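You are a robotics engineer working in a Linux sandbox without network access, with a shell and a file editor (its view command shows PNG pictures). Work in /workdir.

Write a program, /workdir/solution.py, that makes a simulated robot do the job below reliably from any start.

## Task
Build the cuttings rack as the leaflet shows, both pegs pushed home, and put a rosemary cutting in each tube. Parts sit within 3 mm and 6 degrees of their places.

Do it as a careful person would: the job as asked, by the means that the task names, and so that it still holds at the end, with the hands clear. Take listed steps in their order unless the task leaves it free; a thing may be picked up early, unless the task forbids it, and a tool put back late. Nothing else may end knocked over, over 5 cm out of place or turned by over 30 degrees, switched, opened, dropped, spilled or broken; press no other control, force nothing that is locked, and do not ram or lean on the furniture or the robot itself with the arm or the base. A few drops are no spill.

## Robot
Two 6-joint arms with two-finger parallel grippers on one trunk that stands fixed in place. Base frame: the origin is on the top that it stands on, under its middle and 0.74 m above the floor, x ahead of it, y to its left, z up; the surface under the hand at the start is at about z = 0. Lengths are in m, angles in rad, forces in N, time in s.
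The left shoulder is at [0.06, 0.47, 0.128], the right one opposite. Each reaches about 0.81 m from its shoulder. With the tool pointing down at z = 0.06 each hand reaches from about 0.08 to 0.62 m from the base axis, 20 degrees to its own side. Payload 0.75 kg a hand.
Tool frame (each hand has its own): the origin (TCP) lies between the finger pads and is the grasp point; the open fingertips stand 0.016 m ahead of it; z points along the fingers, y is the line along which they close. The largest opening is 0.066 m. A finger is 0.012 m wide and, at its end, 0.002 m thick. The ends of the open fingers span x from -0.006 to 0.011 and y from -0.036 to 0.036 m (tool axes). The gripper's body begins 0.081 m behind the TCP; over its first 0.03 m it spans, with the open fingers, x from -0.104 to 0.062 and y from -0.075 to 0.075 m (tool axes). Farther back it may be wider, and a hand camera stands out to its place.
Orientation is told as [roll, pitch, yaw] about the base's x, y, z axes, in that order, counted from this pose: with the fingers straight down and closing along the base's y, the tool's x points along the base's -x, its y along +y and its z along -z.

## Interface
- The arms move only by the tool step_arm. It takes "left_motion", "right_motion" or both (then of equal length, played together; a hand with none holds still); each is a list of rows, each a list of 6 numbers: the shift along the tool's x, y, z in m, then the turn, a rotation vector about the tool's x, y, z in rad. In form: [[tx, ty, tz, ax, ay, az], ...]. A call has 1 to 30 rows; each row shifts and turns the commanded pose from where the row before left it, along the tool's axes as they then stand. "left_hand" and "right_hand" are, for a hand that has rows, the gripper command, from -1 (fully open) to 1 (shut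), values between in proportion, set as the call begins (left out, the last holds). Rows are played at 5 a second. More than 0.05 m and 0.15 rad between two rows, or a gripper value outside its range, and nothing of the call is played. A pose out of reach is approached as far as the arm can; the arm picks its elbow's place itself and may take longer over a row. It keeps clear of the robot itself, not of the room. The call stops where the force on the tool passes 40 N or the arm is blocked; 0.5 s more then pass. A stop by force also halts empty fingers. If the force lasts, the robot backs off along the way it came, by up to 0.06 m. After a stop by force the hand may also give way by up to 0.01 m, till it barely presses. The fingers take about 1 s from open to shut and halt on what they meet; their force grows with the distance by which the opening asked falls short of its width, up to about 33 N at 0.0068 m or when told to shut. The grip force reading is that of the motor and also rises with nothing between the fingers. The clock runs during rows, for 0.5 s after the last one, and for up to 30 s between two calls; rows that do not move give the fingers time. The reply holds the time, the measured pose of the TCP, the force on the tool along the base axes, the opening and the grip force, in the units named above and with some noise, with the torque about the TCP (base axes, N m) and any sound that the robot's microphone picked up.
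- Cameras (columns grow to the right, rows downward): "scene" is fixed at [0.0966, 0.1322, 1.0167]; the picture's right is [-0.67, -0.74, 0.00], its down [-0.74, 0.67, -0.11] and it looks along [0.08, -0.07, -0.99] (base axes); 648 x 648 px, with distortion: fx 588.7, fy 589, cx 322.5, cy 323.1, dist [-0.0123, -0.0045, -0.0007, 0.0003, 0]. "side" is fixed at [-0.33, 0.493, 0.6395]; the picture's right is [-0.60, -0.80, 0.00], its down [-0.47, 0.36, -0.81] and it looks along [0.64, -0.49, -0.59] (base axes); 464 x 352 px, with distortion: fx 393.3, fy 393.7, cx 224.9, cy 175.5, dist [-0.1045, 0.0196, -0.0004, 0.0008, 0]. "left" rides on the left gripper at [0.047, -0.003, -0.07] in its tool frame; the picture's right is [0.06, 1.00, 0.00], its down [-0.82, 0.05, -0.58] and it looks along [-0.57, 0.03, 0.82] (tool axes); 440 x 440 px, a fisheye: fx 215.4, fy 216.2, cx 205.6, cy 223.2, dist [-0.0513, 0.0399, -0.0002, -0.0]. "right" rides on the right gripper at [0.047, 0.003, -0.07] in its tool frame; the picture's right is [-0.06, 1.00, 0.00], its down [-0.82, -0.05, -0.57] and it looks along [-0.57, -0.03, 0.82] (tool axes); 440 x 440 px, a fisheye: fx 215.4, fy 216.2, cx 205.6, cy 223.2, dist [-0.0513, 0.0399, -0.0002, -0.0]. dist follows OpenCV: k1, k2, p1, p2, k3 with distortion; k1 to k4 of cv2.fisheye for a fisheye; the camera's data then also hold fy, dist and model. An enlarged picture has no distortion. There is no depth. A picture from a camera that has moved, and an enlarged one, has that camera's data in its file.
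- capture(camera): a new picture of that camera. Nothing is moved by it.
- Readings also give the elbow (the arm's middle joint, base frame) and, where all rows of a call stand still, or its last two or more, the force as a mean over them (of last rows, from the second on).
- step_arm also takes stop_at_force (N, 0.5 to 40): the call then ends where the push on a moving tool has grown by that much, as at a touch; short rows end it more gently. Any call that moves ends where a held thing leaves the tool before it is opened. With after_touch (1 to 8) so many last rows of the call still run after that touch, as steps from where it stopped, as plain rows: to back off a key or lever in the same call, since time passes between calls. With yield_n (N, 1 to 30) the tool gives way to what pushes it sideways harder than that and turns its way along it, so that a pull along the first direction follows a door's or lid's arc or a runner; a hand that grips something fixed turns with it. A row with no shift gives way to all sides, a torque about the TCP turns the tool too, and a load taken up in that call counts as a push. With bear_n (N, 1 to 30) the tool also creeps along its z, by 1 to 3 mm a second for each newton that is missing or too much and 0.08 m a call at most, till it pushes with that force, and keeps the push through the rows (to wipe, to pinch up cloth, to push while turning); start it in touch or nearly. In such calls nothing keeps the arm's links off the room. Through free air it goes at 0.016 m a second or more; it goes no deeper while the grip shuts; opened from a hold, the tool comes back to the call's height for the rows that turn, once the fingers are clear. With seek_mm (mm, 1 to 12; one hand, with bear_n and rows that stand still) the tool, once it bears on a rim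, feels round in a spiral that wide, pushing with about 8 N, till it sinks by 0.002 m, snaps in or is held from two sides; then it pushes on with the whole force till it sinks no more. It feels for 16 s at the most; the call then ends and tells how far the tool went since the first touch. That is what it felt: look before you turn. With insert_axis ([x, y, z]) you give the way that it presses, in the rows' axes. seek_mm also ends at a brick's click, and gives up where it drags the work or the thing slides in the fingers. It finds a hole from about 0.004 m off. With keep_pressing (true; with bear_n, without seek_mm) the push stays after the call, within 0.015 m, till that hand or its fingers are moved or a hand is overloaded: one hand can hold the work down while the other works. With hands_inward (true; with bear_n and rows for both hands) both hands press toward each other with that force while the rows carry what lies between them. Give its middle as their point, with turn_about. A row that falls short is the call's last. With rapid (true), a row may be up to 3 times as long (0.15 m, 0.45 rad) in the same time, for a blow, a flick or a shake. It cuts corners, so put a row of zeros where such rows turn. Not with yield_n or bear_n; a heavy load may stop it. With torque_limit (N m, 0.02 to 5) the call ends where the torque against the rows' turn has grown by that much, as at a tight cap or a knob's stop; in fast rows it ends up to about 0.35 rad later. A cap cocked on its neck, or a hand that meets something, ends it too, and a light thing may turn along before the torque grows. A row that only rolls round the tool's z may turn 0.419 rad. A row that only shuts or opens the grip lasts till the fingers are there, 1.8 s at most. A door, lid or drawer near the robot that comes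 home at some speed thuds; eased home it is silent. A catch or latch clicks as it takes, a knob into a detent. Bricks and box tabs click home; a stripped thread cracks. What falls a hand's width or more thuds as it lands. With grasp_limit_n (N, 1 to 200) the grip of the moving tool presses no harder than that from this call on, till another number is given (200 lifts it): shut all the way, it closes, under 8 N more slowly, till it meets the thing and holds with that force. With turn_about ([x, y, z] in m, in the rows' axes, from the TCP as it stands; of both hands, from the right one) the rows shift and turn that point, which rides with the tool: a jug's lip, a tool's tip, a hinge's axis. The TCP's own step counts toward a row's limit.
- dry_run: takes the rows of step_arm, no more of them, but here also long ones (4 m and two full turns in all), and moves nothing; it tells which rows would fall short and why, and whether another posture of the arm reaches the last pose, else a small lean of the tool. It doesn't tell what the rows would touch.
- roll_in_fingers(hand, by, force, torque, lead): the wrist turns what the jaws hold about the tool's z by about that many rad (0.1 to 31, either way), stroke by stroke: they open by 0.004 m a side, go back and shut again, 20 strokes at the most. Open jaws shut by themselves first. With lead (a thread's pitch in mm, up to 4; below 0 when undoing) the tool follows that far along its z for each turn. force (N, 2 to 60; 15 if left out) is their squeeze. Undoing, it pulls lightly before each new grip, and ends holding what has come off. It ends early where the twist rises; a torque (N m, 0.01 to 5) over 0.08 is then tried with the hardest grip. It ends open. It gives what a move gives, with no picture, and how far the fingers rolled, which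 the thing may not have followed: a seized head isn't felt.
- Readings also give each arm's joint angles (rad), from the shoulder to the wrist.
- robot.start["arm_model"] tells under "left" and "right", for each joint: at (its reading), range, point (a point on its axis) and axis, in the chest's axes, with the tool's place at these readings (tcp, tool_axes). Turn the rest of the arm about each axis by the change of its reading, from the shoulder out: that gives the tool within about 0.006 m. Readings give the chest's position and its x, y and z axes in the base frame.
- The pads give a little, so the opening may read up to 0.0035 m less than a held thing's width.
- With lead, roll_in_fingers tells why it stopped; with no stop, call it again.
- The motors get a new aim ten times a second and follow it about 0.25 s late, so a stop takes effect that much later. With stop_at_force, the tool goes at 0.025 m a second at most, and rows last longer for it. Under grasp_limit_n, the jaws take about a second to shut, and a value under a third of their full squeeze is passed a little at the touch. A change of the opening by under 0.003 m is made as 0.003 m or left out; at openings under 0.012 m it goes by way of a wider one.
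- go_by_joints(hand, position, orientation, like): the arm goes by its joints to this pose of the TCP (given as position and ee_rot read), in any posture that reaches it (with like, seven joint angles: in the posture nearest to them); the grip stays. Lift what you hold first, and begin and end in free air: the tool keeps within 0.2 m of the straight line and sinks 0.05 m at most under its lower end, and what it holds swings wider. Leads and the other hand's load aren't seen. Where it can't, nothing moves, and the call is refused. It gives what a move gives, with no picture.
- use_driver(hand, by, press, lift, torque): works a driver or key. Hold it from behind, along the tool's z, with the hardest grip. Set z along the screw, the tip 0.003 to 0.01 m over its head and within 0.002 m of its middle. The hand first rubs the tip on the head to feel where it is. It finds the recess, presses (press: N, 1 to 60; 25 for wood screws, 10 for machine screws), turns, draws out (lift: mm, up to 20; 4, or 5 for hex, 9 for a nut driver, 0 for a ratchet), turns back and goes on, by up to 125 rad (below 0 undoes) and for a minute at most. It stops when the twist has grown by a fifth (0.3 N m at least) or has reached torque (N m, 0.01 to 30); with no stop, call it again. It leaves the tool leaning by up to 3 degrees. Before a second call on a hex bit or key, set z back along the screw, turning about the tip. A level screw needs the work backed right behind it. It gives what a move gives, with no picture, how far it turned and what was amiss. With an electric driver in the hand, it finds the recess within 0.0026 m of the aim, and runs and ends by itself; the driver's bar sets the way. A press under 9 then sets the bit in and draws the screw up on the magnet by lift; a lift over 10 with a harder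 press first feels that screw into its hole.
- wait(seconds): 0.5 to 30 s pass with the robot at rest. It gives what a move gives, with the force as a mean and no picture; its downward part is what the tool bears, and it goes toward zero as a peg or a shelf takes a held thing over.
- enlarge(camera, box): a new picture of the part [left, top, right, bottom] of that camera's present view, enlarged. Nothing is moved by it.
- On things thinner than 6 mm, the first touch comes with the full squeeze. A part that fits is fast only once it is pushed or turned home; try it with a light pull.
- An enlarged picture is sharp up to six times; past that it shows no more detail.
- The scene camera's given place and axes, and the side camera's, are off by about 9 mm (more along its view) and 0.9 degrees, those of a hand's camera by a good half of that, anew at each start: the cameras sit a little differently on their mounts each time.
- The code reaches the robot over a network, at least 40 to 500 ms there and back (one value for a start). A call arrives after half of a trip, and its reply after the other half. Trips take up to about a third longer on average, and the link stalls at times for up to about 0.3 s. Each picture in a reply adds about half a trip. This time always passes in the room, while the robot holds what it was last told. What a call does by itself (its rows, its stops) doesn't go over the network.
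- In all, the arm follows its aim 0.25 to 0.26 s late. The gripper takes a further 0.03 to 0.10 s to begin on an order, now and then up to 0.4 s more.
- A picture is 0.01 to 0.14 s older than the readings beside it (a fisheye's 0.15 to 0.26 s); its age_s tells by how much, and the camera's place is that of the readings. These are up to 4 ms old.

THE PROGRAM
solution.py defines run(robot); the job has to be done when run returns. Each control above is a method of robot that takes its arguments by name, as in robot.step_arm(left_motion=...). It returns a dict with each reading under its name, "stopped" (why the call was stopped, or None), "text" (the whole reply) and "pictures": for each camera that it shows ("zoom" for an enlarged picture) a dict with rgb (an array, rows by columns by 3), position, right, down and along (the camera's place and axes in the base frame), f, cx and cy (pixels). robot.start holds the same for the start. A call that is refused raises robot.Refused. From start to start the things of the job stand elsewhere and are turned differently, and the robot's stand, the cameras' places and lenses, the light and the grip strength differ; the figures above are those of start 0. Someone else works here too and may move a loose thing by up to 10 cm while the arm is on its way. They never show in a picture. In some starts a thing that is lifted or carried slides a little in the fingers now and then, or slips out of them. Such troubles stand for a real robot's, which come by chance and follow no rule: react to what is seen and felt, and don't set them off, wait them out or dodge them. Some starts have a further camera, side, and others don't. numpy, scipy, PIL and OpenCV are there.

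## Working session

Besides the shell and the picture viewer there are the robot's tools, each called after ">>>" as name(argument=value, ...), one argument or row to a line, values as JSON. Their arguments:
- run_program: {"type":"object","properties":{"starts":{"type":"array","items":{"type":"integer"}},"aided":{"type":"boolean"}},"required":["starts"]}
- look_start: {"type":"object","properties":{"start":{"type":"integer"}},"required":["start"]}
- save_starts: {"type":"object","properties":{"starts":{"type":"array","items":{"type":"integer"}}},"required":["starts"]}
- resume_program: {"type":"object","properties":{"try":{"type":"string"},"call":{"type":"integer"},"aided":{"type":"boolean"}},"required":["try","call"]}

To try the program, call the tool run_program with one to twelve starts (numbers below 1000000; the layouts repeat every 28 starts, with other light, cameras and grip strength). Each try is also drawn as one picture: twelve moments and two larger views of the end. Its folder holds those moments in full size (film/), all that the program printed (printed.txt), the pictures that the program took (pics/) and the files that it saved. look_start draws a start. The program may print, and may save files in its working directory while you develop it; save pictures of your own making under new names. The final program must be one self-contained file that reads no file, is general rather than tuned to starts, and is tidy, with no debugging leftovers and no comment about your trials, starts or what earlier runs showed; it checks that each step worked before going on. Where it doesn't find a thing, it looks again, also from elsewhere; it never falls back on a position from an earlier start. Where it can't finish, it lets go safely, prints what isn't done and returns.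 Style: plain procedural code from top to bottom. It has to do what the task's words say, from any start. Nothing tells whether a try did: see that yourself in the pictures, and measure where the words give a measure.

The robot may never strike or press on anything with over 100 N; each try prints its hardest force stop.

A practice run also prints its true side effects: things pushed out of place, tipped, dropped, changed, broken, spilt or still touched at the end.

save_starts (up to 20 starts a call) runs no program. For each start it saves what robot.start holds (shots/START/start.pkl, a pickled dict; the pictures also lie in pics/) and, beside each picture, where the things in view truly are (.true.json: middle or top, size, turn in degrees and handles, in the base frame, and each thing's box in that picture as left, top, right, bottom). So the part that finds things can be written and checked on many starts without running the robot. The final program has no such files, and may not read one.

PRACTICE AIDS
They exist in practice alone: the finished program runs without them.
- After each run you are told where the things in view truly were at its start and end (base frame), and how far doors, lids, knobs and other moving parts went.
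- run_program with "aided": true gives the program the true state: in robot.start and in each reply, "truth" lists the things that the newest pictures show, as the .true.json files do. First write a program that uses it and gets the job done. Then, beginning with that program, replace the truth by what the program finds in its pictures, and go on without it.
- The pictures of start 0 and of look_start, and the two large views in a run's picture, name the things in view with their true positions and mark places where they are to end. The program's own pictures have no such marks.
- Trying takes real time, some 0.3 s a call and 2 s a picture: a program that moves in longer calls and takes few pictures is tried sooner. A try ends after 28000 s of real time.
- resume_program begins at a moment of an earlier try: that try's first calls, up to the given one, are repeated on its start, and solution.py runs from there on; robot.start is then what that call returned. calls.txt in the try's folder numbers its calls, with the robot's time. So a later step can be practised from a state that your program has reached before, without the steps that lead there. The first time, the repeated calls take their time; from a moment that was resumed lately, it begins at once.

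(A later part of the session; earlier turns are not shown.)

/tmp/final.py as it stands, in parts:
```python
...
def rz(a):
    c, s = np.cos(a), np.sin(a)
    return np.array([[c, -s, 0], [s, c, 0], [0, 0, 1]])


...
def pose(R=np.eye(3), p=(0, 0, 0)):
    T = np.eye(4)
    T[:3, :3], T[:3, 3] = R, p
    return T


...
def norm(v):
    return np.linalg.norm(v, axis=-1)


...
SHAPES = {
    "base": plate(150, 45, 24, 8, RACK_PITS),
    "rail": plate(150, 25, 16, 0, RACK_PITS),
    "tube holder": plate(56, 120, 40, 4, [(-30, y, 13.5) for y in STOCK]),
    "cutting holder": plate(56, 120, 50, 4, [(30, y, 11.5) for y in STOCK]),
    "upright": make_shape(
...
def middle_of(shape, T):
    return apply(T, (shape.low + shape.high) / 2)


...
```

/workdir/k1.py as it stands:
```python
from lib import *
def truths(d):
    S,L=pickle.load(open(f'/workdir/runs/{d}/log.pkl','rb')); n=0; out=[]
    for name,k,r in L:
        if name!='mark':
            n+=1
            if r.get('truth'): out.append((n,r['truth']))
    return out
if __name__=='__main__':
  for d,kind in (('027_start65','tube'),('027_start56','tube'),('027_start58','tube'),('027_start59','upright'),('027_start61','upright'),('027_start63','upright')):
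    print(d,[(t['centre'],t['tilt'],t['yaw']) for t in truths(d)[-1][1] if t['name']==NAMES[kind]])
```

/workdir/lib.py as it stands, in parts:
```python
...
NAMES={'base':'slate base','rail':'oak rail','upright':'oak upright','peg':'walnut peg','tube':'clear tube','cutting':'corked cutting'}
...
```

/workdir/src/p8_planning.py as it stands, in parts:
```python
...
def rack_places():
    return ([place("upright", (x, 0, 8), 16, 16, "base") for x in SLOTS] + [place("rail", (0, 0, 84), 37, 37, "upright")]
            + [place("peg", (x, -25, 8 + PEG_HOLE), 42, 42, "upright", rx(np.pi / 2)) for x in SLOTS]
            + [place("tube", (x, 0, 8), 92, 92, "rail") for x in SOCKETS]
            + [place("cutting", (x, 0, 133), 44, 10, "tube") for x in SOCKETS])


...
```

>>> run_program(
  starts=[78,57,60,62,64,67,68,69,70,71,72,74],
  aided=true,
)

```text
start 78: the program ran to its end; ended at 1761 s after 801 calls; force stops 0; side effects: none; picture: runs/030_start78/film.png
truly, at the start (base frame, m): slate base middle [0.139, 0.192, 0.012], turned 75.0 degrees; oak rail middle [0.395, 0.182, 0.008], turned -105.0 degrees; oak upright middle [0.376, 0.415, 0.081], turned -90.0 degrees; walnut peg middle [0.254, 0.424, 0.05], turned -84.0 degrees; clear tube middle [0.226, 0.475, 0.067], turned -90.0 degrees; clear tube middle [0.286, 0.475, 0.067], turned -90.0 degrees; clear tube middle [0.346, 0.475, 0.067], turned -90.0 degrees; clear tube middle [0.406, 0.475, 0.067], turned -90.0 degrees; oak upright middle [0.376, -0.015, 0.091], turned -90.0 degrees; walnut peg middle [0.254, -0.017, 0.06], turned -82.0 degrees; corked cutting middle [0.301, 0.079, 0.015], turned 82.0 degrees; corked cutting middle [0.165, -0.073, 0.015], turned 38.0 degrees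; corked cutting middle [0.571, -0.093, 0.015], turned -33.0 degrees; corked cutting middle [0.256, -0.167, 0.015], turned -175.0 degrees; waterer leaflet middle [0.593, -0.55, 0.133], turned -90.0 degrees; tank lid middle [0.439, -0.385, 0.015], turned -90.0 degrees
truly, at the end (base frame, m): slate base middle [0.139, 0.192, 0.012], turned 75.0 degrees; oak rail middle [0.139, 0.192, 0.092], turned -105.0 degrees; oak upright middle [0.106, 0.071, 0.065], turned -105.0 degrees; walnut peg middle [0.185, 0.31, 0.104], turned 75.0 degrees; clear tube middle [0.159, 0.268, 0.071], turned -180.0 degrees; clear tube middle [0.145, 0.217, 0.071], turned -165.0 degrees; clear tube middle [0.132, 0.168, 0.071], turned -159.0 degrees; clear tube middle [0.118, 0.117, 0.071], turned -163.0 degrees; oak upright middle [0.172, 0.313, 0.065], turned 75.0 degrees; walnut peg middle [0.119, 0.068, 0.104], turned 75.0 degrees; corked cutting middle [0.159, 0.267, 0.138], turned 130.0 degrees; corked cutting middle [0.146, 0.217, 0.138], turned 93.0 degrees; corked cutting middle [0.118, 0.117, 0.138], turned -159.0 degrees; corked cutting middle [0.132, 0.167, 0.138], turned 56.0 degrees; potted herb middle [0.224, -0.725, 0.042], turned -90.0 degrees; waterer base middle [0.309, -0.55, 0.022], turned -90.0 degrees
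Setback: the cutting is not where it was
Setback: no cutting can be gripped where it is
Setback: no cutting can be gripped where it is
The rack is built and planted.
t 1760.2 5812

start 57: the program ran to its end; ended at 1591 s after 721 calls; force stops 0; side effects: none; picture: runs/030_start57/film.png
truly, at the start (base frame, m): slate base middle [0.275, 0.048, 0.012], turned 98.0 degrees; oak rail middle [0.121, 0.065, 0.008], turned -82.0 degrees; oak upright middle [0.326, 0.265, 0.081], turned -90.0 degrees; walnut peg middle [0.205, 0.269, 0.05], turned -86.0 degrees; clear tube middle [0.176, 0.325, 0.067], turned -90.0 degrees; clear tube middle [0.236, 0.325, 0.067], turned -90.0 degrees; clear tube middle [0.296, 0.325, 0.067], turned -90.0 degrees; clear tube middle [0.356, 0.325, 0.067], turned -90.0 degrees; oak upright middle [0.326, -0.165, 0.091], turned -90.0 degrees; walnut peg middle [0.221, -0.182, 0.06], turned -89.0 degrees; corked cutting middle [0.313, -0.267, 0.014], turned -79.0 degrees; corked cutting middle [0.029, -0.15, 0.015], turned 85.0 degrees; corked cutting middle [0.123, -0.297, 0.015], turned 106.0 degrees; corked cutting middle [0.112, -0.211, 0.015], turned 163.0 degrees; tank strainer middle [0.384, -0.445, 0.016], turned -90.0 degrees; tank lid middle [0.389, -0.535, 0.015], turned -90.0 degrees
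truly, at the end (base frame, m): slate base middle [0.275, 0.048, 0.012], turned 98.0 degrees; oak rail middle [0.275, 0.048, 0.092], turned -82.0 degrees; oak upright middle [0.257, 0.171, 0.065], turned -82.0 degrees; walnut peg middle [0.27, 0.174, 0.104], turned 98.0 degrees; clear tube middle [0.264, 0.126, 0.071], turned -157.0 degrees; clear tube middle [0.271, 0.074, 0.071], turned -112.0 degrees; clear tube middle [0.279, 0.022, 0.071], turned -113.0 degrees; clear tube middle [0.286, -0.03, 0.071], turned -126.0 degrees; oak upright middle [0.293, -0.076, 0.065], turned -82.0 degrees; walnut peg middle [0.306, -0.074, 0.104], turned 98.0 degrees; corked cutting middle [0.286, -0.03, 0.138], turned 17.0 degrees; corked cutting middle [0.263, 0.126, 0.138], turned 104.0 degrees; corked cutting middle [0.27, 0.073, 0.138], turned 101.0 degrees; corked cutting middle [0.279, 0.022, 0.138], turned -173.0 degrees; waterer base middle [0.259, -0.7, 0.022], turned -90.0 degrees; pipe cross middle [0.234, -0.465, 0.021], turned -90.0 degrees
The rack is built and planted.
t 1590.7 5841

start 60: the simulator could not run this start; take another

start 62: the program ran to its end; ended at 1396 s after 621 calls; force stops 0; side effects: none; picture: runs/030_start62/film.png
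truly, at the start (base frame, m): slate base middle [0.285, 0.108, 0.012], turned -95.0 degrees; oak rail middle [0.393, 0.1, 0.008], turned -89.0 degrees; oak upright middle [0.376, 0.315, 0.081], turned -90.0 degrees; walnut peg middle [0.275, 0.324, 0.05], turned -98.0 degrees; clear tube middle [0.226, 0.375, 0.067], turned -90.0 degrees; clear tube middle [0.286, 0.375, 0.067], turned -90.0 degrees; clear tube middle [0.346, 0.375, 0.067], turned -90.0 degrees; clear tube middle [0.406, 0.375, 0.067], turned -90.0 degrees; oak upright middle [0.376, -0.115, 0.091], turned -90.0 degrees; walnut peg middle [0.261, -0.133, 0.06], turned 149.0 degrees; corked cutting middle [0.161, -0.057, 0.014], turned -31.0 degrees; corked cutting middle [0.121, 0.087, 0.015], turned -153.0 degrees; corked cutting middle [0.147, -0.143, 0.014], turned -177.0 degrees; corked cutting middle [0.247, -0.294, 0.015], turned -104.0 degrees; rack leaflet middle [0.56, 0.072, 0.133], turned -92.0 degrees; water tank middle [0.399, -0.305, 0.05], turned -90.0 degrees
truly, at the end (base frame, m): slate base middle [0.285, 0.108, 0.012], turned -95.0 degrees; oak rail middle [0.286, 0.108, 0.092], turned -95.0 degrees; oak upright middle [0.296, 0.232, 0.065], turned -95.0 degrees; walnut peg middle [0.282, 0.233, 0.104], turned -93.0 degrees; clear tube middle [0.291, 0.186, 0.071], turned -110.0 degrees; clear tube middle [0.287, 0.134, 0.071], turned -105.0 degrees; clear tube middle [0.282, 0.083, 0.071], turned -140.0 degrees; clear tube middle [0.278, 0.031, 0.071], turned -140.0 degrees; oak upright middle [0.275, -0.017, 0.065], turned -95.0 degrees; walnut peg middle [0.262, -0.016, 0.104], turned -95.0 degrees; corked cutting middle [0.283, 0.083, 0.138], turned 103.0 degrees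; corked cutting middle [0.292, 0.186, 0.138], turned -41.0 degrees; corked cutting middle [0.278, 0.031, 0.138], turned -142.0 degrees; corked cutting middle [0.288, 0.134, 0.138], turned -161.0 degrees; waterer base middle [0.309, -0.65, 0.022], turned -90.0 degrees; pipe cross middle [0.284, -0.415, 0.021], turned -90.0 degrees
The rack is built and planted.
t 1395.0 4781

start 64: the program ran to its end; ended at 1555 s after 677 calls; force stops 0; side effects: none; picture: runs/030_start64/film.png
truly, at the start (base frame, m): slate base middle [0.228, 0.037, 0.012], turned -89.0 degrees; oak rail middle [0.321, 0.073, 0.008], turned -91.0 degrees; oak upright middle [0.326, 0.265, 0.081], turned -90.0 degrees; walnut peg middle [0.205, 0.275, 0.05], turned -94.0 degrees; clear tube middle [0.176, 0.325, 0.067], turned -90.0 degrees; clear tube middle [0.236, 0.325, 0.067], turned -90.0 degrees; clear tube middle [0.296, 0.325, 0.067], turned -90.0 degrees; clear tube middle [0.356, 0.325, 0.067], turned -90.0 degrees; oak upright middle [0.326, -0.165, 0.091], turned -90.0 degrees; walnut peg middle [0.202, -0.183, 0.06], turned -90.0 degrees; corked cutting middle [0.121, -0.222, 0.015], turned 23.0 degrees; corked cutting middle [0.462, -0.235, 0.015], turned 156.0 degrees; corked cutting middle [0.015, -0.27, 0.015], turned 78.0 degrees; corked cutting middle [0.254, -0.318, 0.015], turned 68.0 degrees; tank strainer middle [0.384, -0.445, 0.016], turned -90.0 degrees; tank lid middle [0.389, -0.535, 0.015], turned -90.0 degrees
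truly, at the end (base frame, m): slate base middle [0.229, 0.037, 0.012], turned -89.0 degrees; oak rail middle [0.229, 0.037, 0.092], turned -89.0 degrees; oak upright middle [0.226, 0.162, 0.065], turned -89.0 degrees; walnut peg middle [0.213, 0.162, 0.104], turned -89.0 degrees; clear tube middle [0.227, 0.115, 0.071], turned -104.0 degrees; clear tube middle [0.229, 0.062, 0.071], turned -119.0 degrees; clear tube middle [0.231, -0.042, 0.071], turned -134.0 degrees; clear tube middle [0.229, 0.011, 0.071], turned -119.0 degrees; oak upright middle [0.231, -0.088, 0.065], turned -89.0 degrees; walnut peg middle [0.218, -0.088, 0.104], turned -89.0 degrees; corked cutting middle [0.23, -0.042, 0.138], turned -168.0 degrees; corked cutting middle [0.228, 0.063, 0.138], turned 94.0 degrees; corked cutting middle [0.227, 0.116, 0.138], turned -132.0 degrees; corked cutting middle [0.23, 0.011, 0.138], turned -137.0 degrees; waterer base middle [0.259, -0.7, 0.022], turned -90.0 degrees; pipe cross middle [0.234, -0.465, 0.021], turned -90.0 degrees
Setback: the cutting is not where it was
The rack is built and planted.
t 1554.1 5363

start 67: the program ran to its end; ended at 1682 s after 802 calls; force stops 0; side effects: none; picture: runs/030_start67/film.png
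truly, at the start (base frame, m): slate base middle [0.201, 0.035, 0.012], turned -89.0 degrees; oak rail middle [0.391, 0.007, 0.008], turned -90.0 degrees; oak upright middle [0.376, 0.215, 0.081], turned -90.0 degrees; walnut peg middle [0.248, 0.226, 0.05], turned -93.0 degrees; clear tube middle [0.226, 0.275, 0.067], turned -90.0 degrees; clear tube middle [0.286, 0.275, 0.067], turned -90.0 degrees; clear tube middle [0.346, 0.275, 0.067], turned -90.0 degrees; clear tube middle [0.406, 0.275, 0.067], turned -90.0 degrees; oak upright middle [0.376, -0.215, 0.091], turned -90.0 degrees; walnut peg middle [0.26, -0.228, 0.06], turned -87.0 degrees; corked cutting middle [0.074, -0.178, 0.015], turned 63.0 degrees; corked cutting middle [0.296, -0.169, 0.015], turned -102.0 degrees; corked cutting middle [0.209, -0.356, 0.015], turned -70.0 degrees; corked cutting middle [0.439, -0.107, 0.014], turned 179.0 degrees; rack leaflet middle [0.553, 0.009, 0.133], turned -90.0 degrees; water tank middle [0.399, -0.405, 0.05], turned -90.0 degrees
truly, at the end (base frame, m): slate base middle [0.202, 0.036, 0.012], turned -90.0 degrees; oak rail middle [0.201, 0.036, 0.092], turned -90.0 degrees; oak upright middle [0.2, 0.161, 0.065], turned -90.0 degrees; walnut peg middle [0.186, 0.161, 0.104], turned -90.0 degrees; clear tube middle [0.202, 0.062, 0.071], turned -119.0 degrees; clear tube middle [0.201, 0.115, 0.071], turned -104.0 degrees; clear tube middle [0.202, 0.01, 0.071], turned -134.0 degrees; clear tube middle [0.203, -0.043, 0.071], turned -135.0 degrees; oak upright middle [0.203, -0.089, 0.065], turned -90.0 degrees; walnut peg middle [0.189, -0.089, 0.104], turned -90.0 degrees; corked cutting middle [0.201, 0.114, 0.138], turned -141.0 degrees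; corked cutting middle [0.203, -0.043, 0.138], turned -155.0 degrees; corked cutting middle [0.203, 0.01, 0.138], turned -117.0 degrees; corked cutting middle [0.202, 0.062, 0.138], turned -76.0 degrees; pipe cross middle [0.284, -0.515, 0.021], turned -90.0 degrees; waterer base middle [0.309, -0.75, 0.022], turned -90.0 degrees
Setback: the right arm was stopped: stopped in row 6 (right hand): the held thing left the tool; the commanded pose is now the measured one
The rack is built and planted.
t 1682.0 5823

start 68: the simulator could not run this start; take another

start 69: the program ran to its end; ended at 1564 s after 718 calls; force stops 0; side effects: none; picture: runs/030_start69/film.png
truly, at the start (base frame, m): slate base middle [0.196, -0.013, 0.012], turned 70.0 degrees; oak rail middle [0.355, 0.009, 0.008], turned -96.0 degrees; oak upright middle [0.376, 0.215, 0.081], turned -90.0 degrees; walnut peg middle [0.277, 0.232, 0.05], turned -95.0 degrees; clear tube middle [0.226, 0.275, 0.067], turned -90.0 degrees; clear tube middle [0.286, 0.275, 0.067], turned -90.0 degrees; clear tube middle [0.346, 0.275, 0.067], turned -90.0 degrees; clear tube middle [0.406, 0.275, 0.067], turned -90.0 degrees; oak upright middle [0.376, -0.215, 0.091], turned -90.0 degrees; walnut peg middle [0.289, -0.233, 0.06], turned -108.0 degrees; corked cutting middle [0.023, -0.28, 0.015], turned 156.0 degrees; corked cutting middle [0.143, -0.254, 0.015], turned -171.0 degrees; corked cutting middle [0.324, -0.33, 0.015], turned 57.0 degrees; corked cutting middle [0.429, -0.345, 0.014], turned -131.0 degrees; rack leaflet middle [0.565, 0.058, 0.133], turned -94.0 degrees; water tank middle [0.399, -0.405, 0.05], turned -90.0 degrees
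truly, at the end (base frame, m): slate base middle [0.196, -0.013, 0.012], turned 70.0 degrees; oak rail middle [0.195, -0.012, 0.092], turned -110.0 degrees; oak upright middle [0.239, 0.104, 0.065], turned -110.0 degrees; walnut peg middle [0.252, 0.1, 0.104], turned 70.0 degrees; clear tube middle [0.223, 0.061, 0.071], turned -118.0 degrees; clear tube middle [0.186, -0.036, 0.071], turned -125.0 degrees; clear tube middle [0.168, -0.085, 0.071], turned -110.0 degrees; clear tube middle [0.205, 0.012, 0.071], turned -141.0 degrees; oak upright middle [0.152, -0.13, 0.065], turned 69.0 degrees; walnut peg middle [0.165, -0.135, 0.104], turned 68.0 degrees; corked cutting middle [0.223, 0.061, 0.138], turned -111.0 degrees; corked cutting middle [0.204, 0.012, 0.138], turned -129.0 degrees; corked cutting middle [0.168, -0.085, 0.138], turned 106.0 degrees; corked cutting middle [0.186, -0.036, 0.138], turned 81.0 degrees; pipe cross middle [0.284, -0.515, 0.021], turned -90.0 degrees; waterer base middle [0.309, -0.75, 0.022], turned -90.0 degrees
The rack is built and planted.
t 1563.2 5504

start 70: the simulator could not run this start; take another

start 71: the program ran to its end; ended at 1334 s after 650 calls; force stops 0; side effects: none; picture: runs/030_start71/film.png
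truly, at the start (base frame, m): slate base middle [0.165, 0.076, 0.012], turned -106.0 degrees; oak rail middle [0.345, 0.085, 0.008], turned -100.0 degrees; oak upright middle [0.376, 0.315, 0.081], turned -90.0 degrees; walnut peg middle [0.254, 0.32, 0.05], turned -85.0 degrees; clear tube middle [0.226, 0.375, 0.067], turned -90.0 degrees; clear tube middle [0.286, 0.375, 0.067], turned -90.0 degrees; clear tube middle [0.346, 0.375, 0.067], turned -90.0 degrees; clear tube middle [0.406, 0.375, 0.067], turned -90.0 degrees; oak upright middle [0.376, -0.115, 0.091], turned -90.0 degrees; walnut peg middle [0.276, -0.135, 0.06], turned -82.0 degrees; corked cutting middle [0.209, -0.265, 0.015], turned -9.0 degrees; corked cutting middle [0.159, -0.152, 0.015], turned -28.0 degrees; corked cutting middle [0.041, -0.219, 0.015], turned -105.0 degrees; corked cutting middle [0.423, -0.237, 0.015], turned 86.0 degrees; rack leaflet middle [0.59, 0.146, 0.133], turned -85.0 degrees; water tank middle [0.399, -0.305, 0.05], turned -90.0 degrees
truly, at the end (base frame, m): slate base middle [0.165, 0.076, 0.012], turned -106.0 degrees; oak rail middle [0.166, 0.076, 0.092], turned -106.0 degrees; oak upright middle [0.201, 0.196, 0.065], turned -106.0 degrees; walnut peg middle [0.187, 0.2, 0.104], turned -106.0 degrees; clear tube middle [0.188, 0.151, 0.071], turned -135.0 degrees; clear tube middle [0.159, 0.051, 0.071], turned -139.0 degrees; clear tube middle [0.173, 0.101, 0.071], turned -151.0 degrees; clear tube middle [0.144, 0.002, 0.071], turned -151.0 degrees; oak upright middle [0.13, -0.044, 0.065], turned 74.0 degrees; walnut peg middle [0.117, -0.04, 0.104], turned -107.0 degrees; corked cutting middle [0.173, 0.101, 0.138], turned -107.0 degrees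; corked cutting middle [0.158, 0.051, 0.138], turned -148.0 degrees; corked cutting middle [0.188, 0.151, 0.138], turned -150.0 degrees; corked cutting middle [0.144, 0.002, 0.138], turned -127.0 degrees; waterer base middle [0.309, -0.65, 0.022], turned -90.0 degrees; pipe cross middle [0.284, -0.415, 0.021], turned -90.0 degrees
The rack is built and planted.
t 1333.3 4878

start 72: the program ran to its end; ended at 1387 s after 691 calls; force stops 0; side effects: none; picture: runs/030_start72/film.png
truly, at the start (base frame, m): slate base middle [0.168, 0.006, 0.012], turned 111.0 degrees; oak rail middle [0.386, 0.0, 0.008], turned -90.0 degrees; oak upright middle [0.376, 0.215, 0.081], turned -90.0 degrees; walnut peg middle [0.29, 0.224, 0.05], turned -84.0 degrees; clear tube middle [0.226, 0.275, 0.067], turned -90.0 degrees; clear tube middle [0.286, 0.275, 0.067], turned -90.0 degrees; clear tube middle [0.346, 0.275, 0.067], turned -90.0 degrees; clear tube middle [0.406, 0.275, 0.067], turned -90.0 degrees; oak upright middle [0.376, -0.215, 0.091], turned -90.0 degrees; walnut peg middle [0.284, -0.233, 0.06], turned -105.0 degrees; corked cutting middle [0.295, -0.318, 0.015], turned -87.0 degrees; corked cutting middle [0.312, 0.003, 0.015], turned -50.0 degrees; corked cutting middle [0.135, -0.231, 0.015], turned 155.0 degrees; corked cutting middle [0.457, -0.268, 0.015], turned 21.0 degrees; rack leaflet middle [0.56, 0.025, 0.133], turned -96.0 degrees; water tank middle [0.399, -0.405, 0.05], turned -90.0 degrees
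truly, at the end (base frame, m): slate base middle [0.168, 0.006, 0.012], turned 111.0 degrees; oak rail middle [0.167, 0.006, 0.092], turned -69.0 degrees; oak upright middle [0.122, 0.122, 0.065], turned 111.0 degrees; walnut peg middle [0.135, 0.127, 0.104], turned 111.0 degrees; clear tube middle [0.158, 0.031, 0.071], turned -113.0 degrees; clear tube middle [0.14, 0.079, 0.071], turned -128.0 degrees; clear tube middle [0.196, -0.067, 0.071], turned -158.0 degrees; clear tube middle [0.177, -0.018, 0.071], turned -129.0 degrees; oak upright middle [0.213, -0.111, 0.065], turned -69.0 degrees; walnut peg middle [0.225, -0.106, 0.104], turned 111.0 degrees; corked cutting middle [0.177, -0.018, 0.138], turned -81.0 degrees; corked cutting middle [0.14, 0.078, 0.138], turned -81.0 degrees; corked cutting middle [0.159, 0.031, 0.138], turned -80.0 degrees; corked cutting middle [0.196, -0.067, 0.138], turned -177.0 degrees; pipe cross middle [0.284, -0.515, 0.021], turned -90.0 degrees; waterer base middle [0.309, -0.75, 0.022], turned -90.0 degrees
Setback: the cutting has moved
The rack is built and planted.
t 1387.0 5079

start 74: the program ran to its end; ended at 1568 s after 741 calls; force stops 0; side effects: none; picture: runs/030_start74/film.png
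truly, at the start (base frame, m): slate base middle [0.214, 0.038, 0.012], turned -93.0 degrees; oak rail middle [0.376, 0.066, 0.008], turned -95.0 degrees; oak upright middle [0.326, 0.265, 0.081], turned -90.0 degrees; walnut peg middle [0.221, 0.273, 0.05], turned -97.0 degrees; clear tube middle [0.176, 0.325, 0.067], turned -90.0 degrees; clear tube middle [0.236, 0.325, 0.067], turned -90.0 degrees; clear tube middle [0.296, 0.325, 0.067], turned -90.0 degrees; clear tube middle [0.356, 0.325, 0.067], turned -90.0 degrees; oak upright middle [0.326, -0.165, 0.091], turned -90.0 degrees; walnut peg middle [0.236, -0.183, 0.06], turned -92.0 degrees; corked cutting middle [0.091, 0.083, 0.015], turned 125.0 degrees; corked cutting middle [0.241, -0.275, 0.014], turned 67.0 degrees; corked cutting middle [0.065, -0.108, 0.015], turned 13.0 degrees; corked cutting middle [0.517, -0.199, 0.015], turned 179.0 degrees; tank strainer middle [0.384, -0.445, 0.016], turned -90.0 degrees; tank lid middle [0.389, -0.535, 0.015], turned -90.0 degrees
truly, at the end (base frame, m): slate base middle [0.214, 0.038, 0.012], turned -93.0 degrees; oak rail middle [0.215, 0.038, 0.092], turned -93.0 degrees; oak upright middle [0.221, 0.163, 0.065], turned -93.0 degrees; walnut peg middle [0.208, 0.163, 0.104], turned -93.0 degrees; clear tube middle [0.218, 0.116, 0.071], turned -139.0 degrees; clear tube middle [0.215, 0.064, 0.071], turned -124.0 degrees; clear tube middle [0.213, 0.012, 0.071], turned -139.0 degrees; clear tube middle [0.209, -0.04, 0.071], turned -138.0 degrees; oak upright middle [0.208, -0.087, 0.065], turned -93.0 degrees; walnut peg middle [0.195, -0.086, 0.104], turned -93.0 degrees; corked cutting middle [0.213, 0.013, 0.138], turned -120.0 degrees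; corked cutting middle [0.209, -0.039, 0.138], turned -127.0 degrees; corked cutting middle [0.219, 0.116, 0.138], turned -151.0 degrees; corked cutting middle [0.215, 0.064, 0.138], turned 98.0 degrees; waterer base middle [0.259, -0.7, 0.022], turned -90.0 degrees; pipe cross middle [0.234, -0.465, 0.021], turned -90.0 degrees
The rack is built and planted.
t 1567.8 5540
```

```bash
cd /workdir; ls runs | grep 030; ls runs/030_start60 2>/dev/null; cat > chk.py <<'E'
from k1 import *
import os
def check(d):
    tr=truths(d)[-1][1]; by=lambda k:[t for t in tr if t['name']==NAMES[k]]
    b=by('base')[0]; out=[]
    best=None
    for flip in (0,180):
        B=pose(rz(np.radians(b['yaw']+flip)),np.array(b['centre'])*[1,1,0]); res={}
        for s in rack_places():
            want=middle_of(SHAPES[s.kind],B@s.pose)
            c=min(by(s.kind),key=lambda t:norm(t['centre']-want),default=None)
            res.setdefault(s.kind,[]).append((norm(c['centre']-want)*1000,c['tilt']) if c else (99,99))
        tot=sum(e for v in res.values() for e,_ in v)
        if best is None or tot<best[0]: best=(tot,flip,res)
    print(d,'flip',best[1],' '.join('%s %.1f/%s'%(k,max(e for e,_ in v),max(t if k!='peg' else min(t%90,90-t%90) for _,t in v)) for k,v in best[2].items()))
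if __name__=='__main__':
  for d in sorted(os.listdir('runs')):
    if d.startswith(sys.argv[1]) and os.path.exists(f'runs/{d}/log.pkl'): check(d)
E
python chk.py 030; for d in runs/030_start*; do [ -f $d/debug.txt ] && echo $d $(grep -c caught $d/debug.txt) $(grep caught $d/debug.txt | awk '{printf "%s:%d ",$4,$5}'); done; grep -n "setback\|locate\|plan cutting" runs/030_start78/debug.txt | cut -c1-170; grep -B8 -A0 "setback" runs/030_start67/debug.txt | cut -c1-170
```

```text
030_start57
030_start60
030_start62
030_start64
030_start67
030_start68
030_start69
030_start70
030_start71
030_start72
030_start74
030_start78
pics
printed.txt
solution.py
030_start57 flip 0 upright 1.1/0 rail 0.0/0 peg 1.3/2 tube 0.9/0 cutting 1.6/0
030_start62 flip 0 upright 1.1/0 rail 1.0/0 peg 1.6/2 tube 1.3/0 cutting 1.1/0
030_start64 flip 0 upright 1.0/0 rail 0.0/0 peg 1.4/2 tube 1.3/0 cutting 1.3/0
030_start67 flip 0 upright 2.1/0 rail 1.0/0 peg 3.2/2 tube 1.5/0 cutting 1.5/0
030_start69 flip 0 upright 1.4/0 rail 1.4/0 peg 1.5/2 tube 1.9/0 cutting 1.9/0
030_start71 flip 0 upright 1.6/0 rail 1.0/0 peg 1.6/2 tube 1.6/0 cutting 1.6/0
030_start72 flip 0 upright 1.5/0 rail 1.0/0 peg 1.2/2 tube 1.1/0 cutting 1.0/0
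030_start74 flip 0 upright 0.8/0 rail 1.0/0 peg 1.3/2 tube 1.1/0 cutting 1.4/0
030_start78 flip 0 upright 0.9/0 rail 0.0/0 peg 1.7/2 tube 1.3/0 cutting 1.0/0
runs/030_start57 6 tube:13 tube:93 tube:86 tube:88 tube:87 tube:11
runs/030_start62 3 peg:40 peg:38 peg:38
runs/030_start64 5 peg:50 peg:47 peg:39 peg:39 peg:39
runs/030_start67 12 upright:14 rail:23 peg:38 peg:38 peg:35 tube:11 tube:87 tube:87 tube:92 tube:87 tube:88 tube:24
runs/030_start69 8 rail:37 rail:34 rail:34 tube:92 tube:11 tube:88 tube:5 tube:87
runs/030_start71 5 rail:15 tube:17 tube:87 tube:87 tube:11
runs/030_start72 3 tube:87 tube:12 tube:11
runs/030_start74 4 rail:16 rail:15 tube:11 tube:12
runs/030_start78 5 tube:88 tube:11 tube:11 tube:11 tube:11
454:504 t1012 plan cutting 0.00 left 0.54 60.00 None
456:507 t1020 setback the cutting is not where it was
470:525 t1076 locate cutting 0.68 [295.29 123.04  13.07]
481:533 t1113 plan cutting 0.00 left 0.47 60.00 None
503:563 t1172 plan cutting 0.00 None 10.00 None ('left', np.float64(1.3054717064364316), 29.0, array([ 3.5,  0. , 11.5]))
511:585 t1226 plan cutting 0.00 left 0.31 60.00 None
539:620 t1293 plan cutting 0.00 None 10.00 None ('right', np.float64(1.8931924406060334), 24.0, array([13.7,  0. ,  9.5]))
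547:645 t1355 plan cutting 0.00 left 0.83 75.00 None
569:676 t1419 plan cutting 0.00 None 10.00 None None
570:684 t1449 plan cutting 0.00 None 30.00 None None
571:690 t1462 plan cutting 2.00 None 30.00 None None
572:696 t1475 plan cutting 4.00 None 30.00 None None
573:703 t1495 setback no cutting can be gripped where it is
587:712 t1521 plan cutting 0.00 None 10.00 None None
588:720 t1548 plan cutting 0.00 None 30.00 None None
589:731 t1592 plan cutting 2.00 None 30.00 None None
590:737 t1604 plan cutting 4.00 None 30.00 None None
591:745 t1630 setback no cutting can be gripped where it is
608:758 t1663 plan cutting 0.00 right 1.08 60.00 None
112 t290 rack 0.75 496 [ 0.06  0.17  0.77 -0.01  0.02 -0.  ]
112 t290 seat upright [0.71, 0.6, 0.49] [-0.17  0.15  0.23] [ 0.07  0.05 -0.1 ]
112 t290 plan rail 0.00 right 0.20 15.00 None
116 t304 look rail 0.79 [-0.26 -0.36  0.44] [ 0.01  0.01 -0.01]
119 t308 look rail 0.76 [-0.05 -0.24 -0.08] [-0.02 -0.04  0.07]
122 t314 arrive [0.63 0.03 1.11]
123 t315 closed 49.30
125 t318 grip rail [0.9, 0.9] [-0.71 -0.05 -0.86] [0.1  0.2  0.23]
126 t322 setback the right arm was stopped: stopped in row 6 (right hand): the held thing left the tool; the commanded pose is now the measured one
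```

```bash
cd /workdir && ls && wc -l src/* && cat mkfinal.py && cat mk.sh
```

```text
a1.py
a2.py
a3.py
a4.py
a5.py
a6.py
a7.py
b1.py
b10.py
b11.py
b12.py
b2.py
b3.py
b4.py
b5.py
b6.py
b7.py
b8.py
b9.py
c1.py
c10.py
c11.py
c12.py
c13.py
c2.py
c3.py
c4.py
c5.py
c6.py
c7.py
c8.py
c9.py
cal13.pkl
chk.py
cmp.py
d1.py
d2.py
d3.py
d4.py
d5.py
d6.py
d7.py
d8.py
dev
dims.py
e1.py
e10.py
e2.py
e3.py
e4.py
e5.py
e6.py
e7.py
e8.py
e9.py
ed.py
f1.py
f2.py
fing.pkl
fr.pkl
fr2.py
g1.py
g2.py
g3.py
g4.py
g5.py
g6.py
g7.py
g8.py
h1.py
h2.py
h3.py
h4.py
h5.py
h6.py
k1.py
k2.py
k3.py
k4.py
k5.py
k6.py
lib.py
located.pkl
mk.sh
mkfinal.py
mkres.py
mos.py
pg.py
pics
q1.py
q2.py
q3.py
q4.py
q5.py
runs
salv.py
shots
show.py
solution.py
src
src_bak1
src_bak2
src_bak3
src_bak4
src_bak5
src_bak6
start0
tr.py
tubes.pkl
v
w13.pkl
  153 src/p1_geometry.py
  147 src/p2_shapes.py
  197 src/p3_pictures.py
  183 src/p4_motion.py
   46 src/p5_looking.py
  288 src/p6_finding.py
  130 src/p7_calibrating.py
  204 src/p8_planning.py
  360 src/p9_handling.py
  201 src/pz_main.py
 1909 total
import glob,ast,sys
src=''.join(open(p).read() for p in sorted(glob.glob('/workdir/src/p*.py')))
lines=src.split('\n'); drop=set()
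for node in ast.walk(ast.parse(src)):
    if isinstance(node,ast.Expr) and isinstance(node.value,ast.Call) and getattr(node.value.func,'id','')=='DEBUG':
        drop|=set(range(node.lineno-1,node.end_lineno))
out='\n'.join(l for k,l in enumerate(lines) if k not in drop and l.strip()!='robot.job = job').replace('def build(robot):','def run(robot):').rstrip()+'\n'
assert 'DEBUG' not in out; ast.parse(out); open(sys.argv[1] if len(sys.argv)>1 else '/workdir/solution.py','w').write(out)
print(out.count('\n'),'lines; longest',max(map(len,out.split('\n'))),'; over 120:',sum(len(l)>120 for l in out.split('\n')))
cd /workdir; cat src/p*.py dev/rec.py > solution.py; python -c "import ast;ast.parse(open('solution.py').read())"
```

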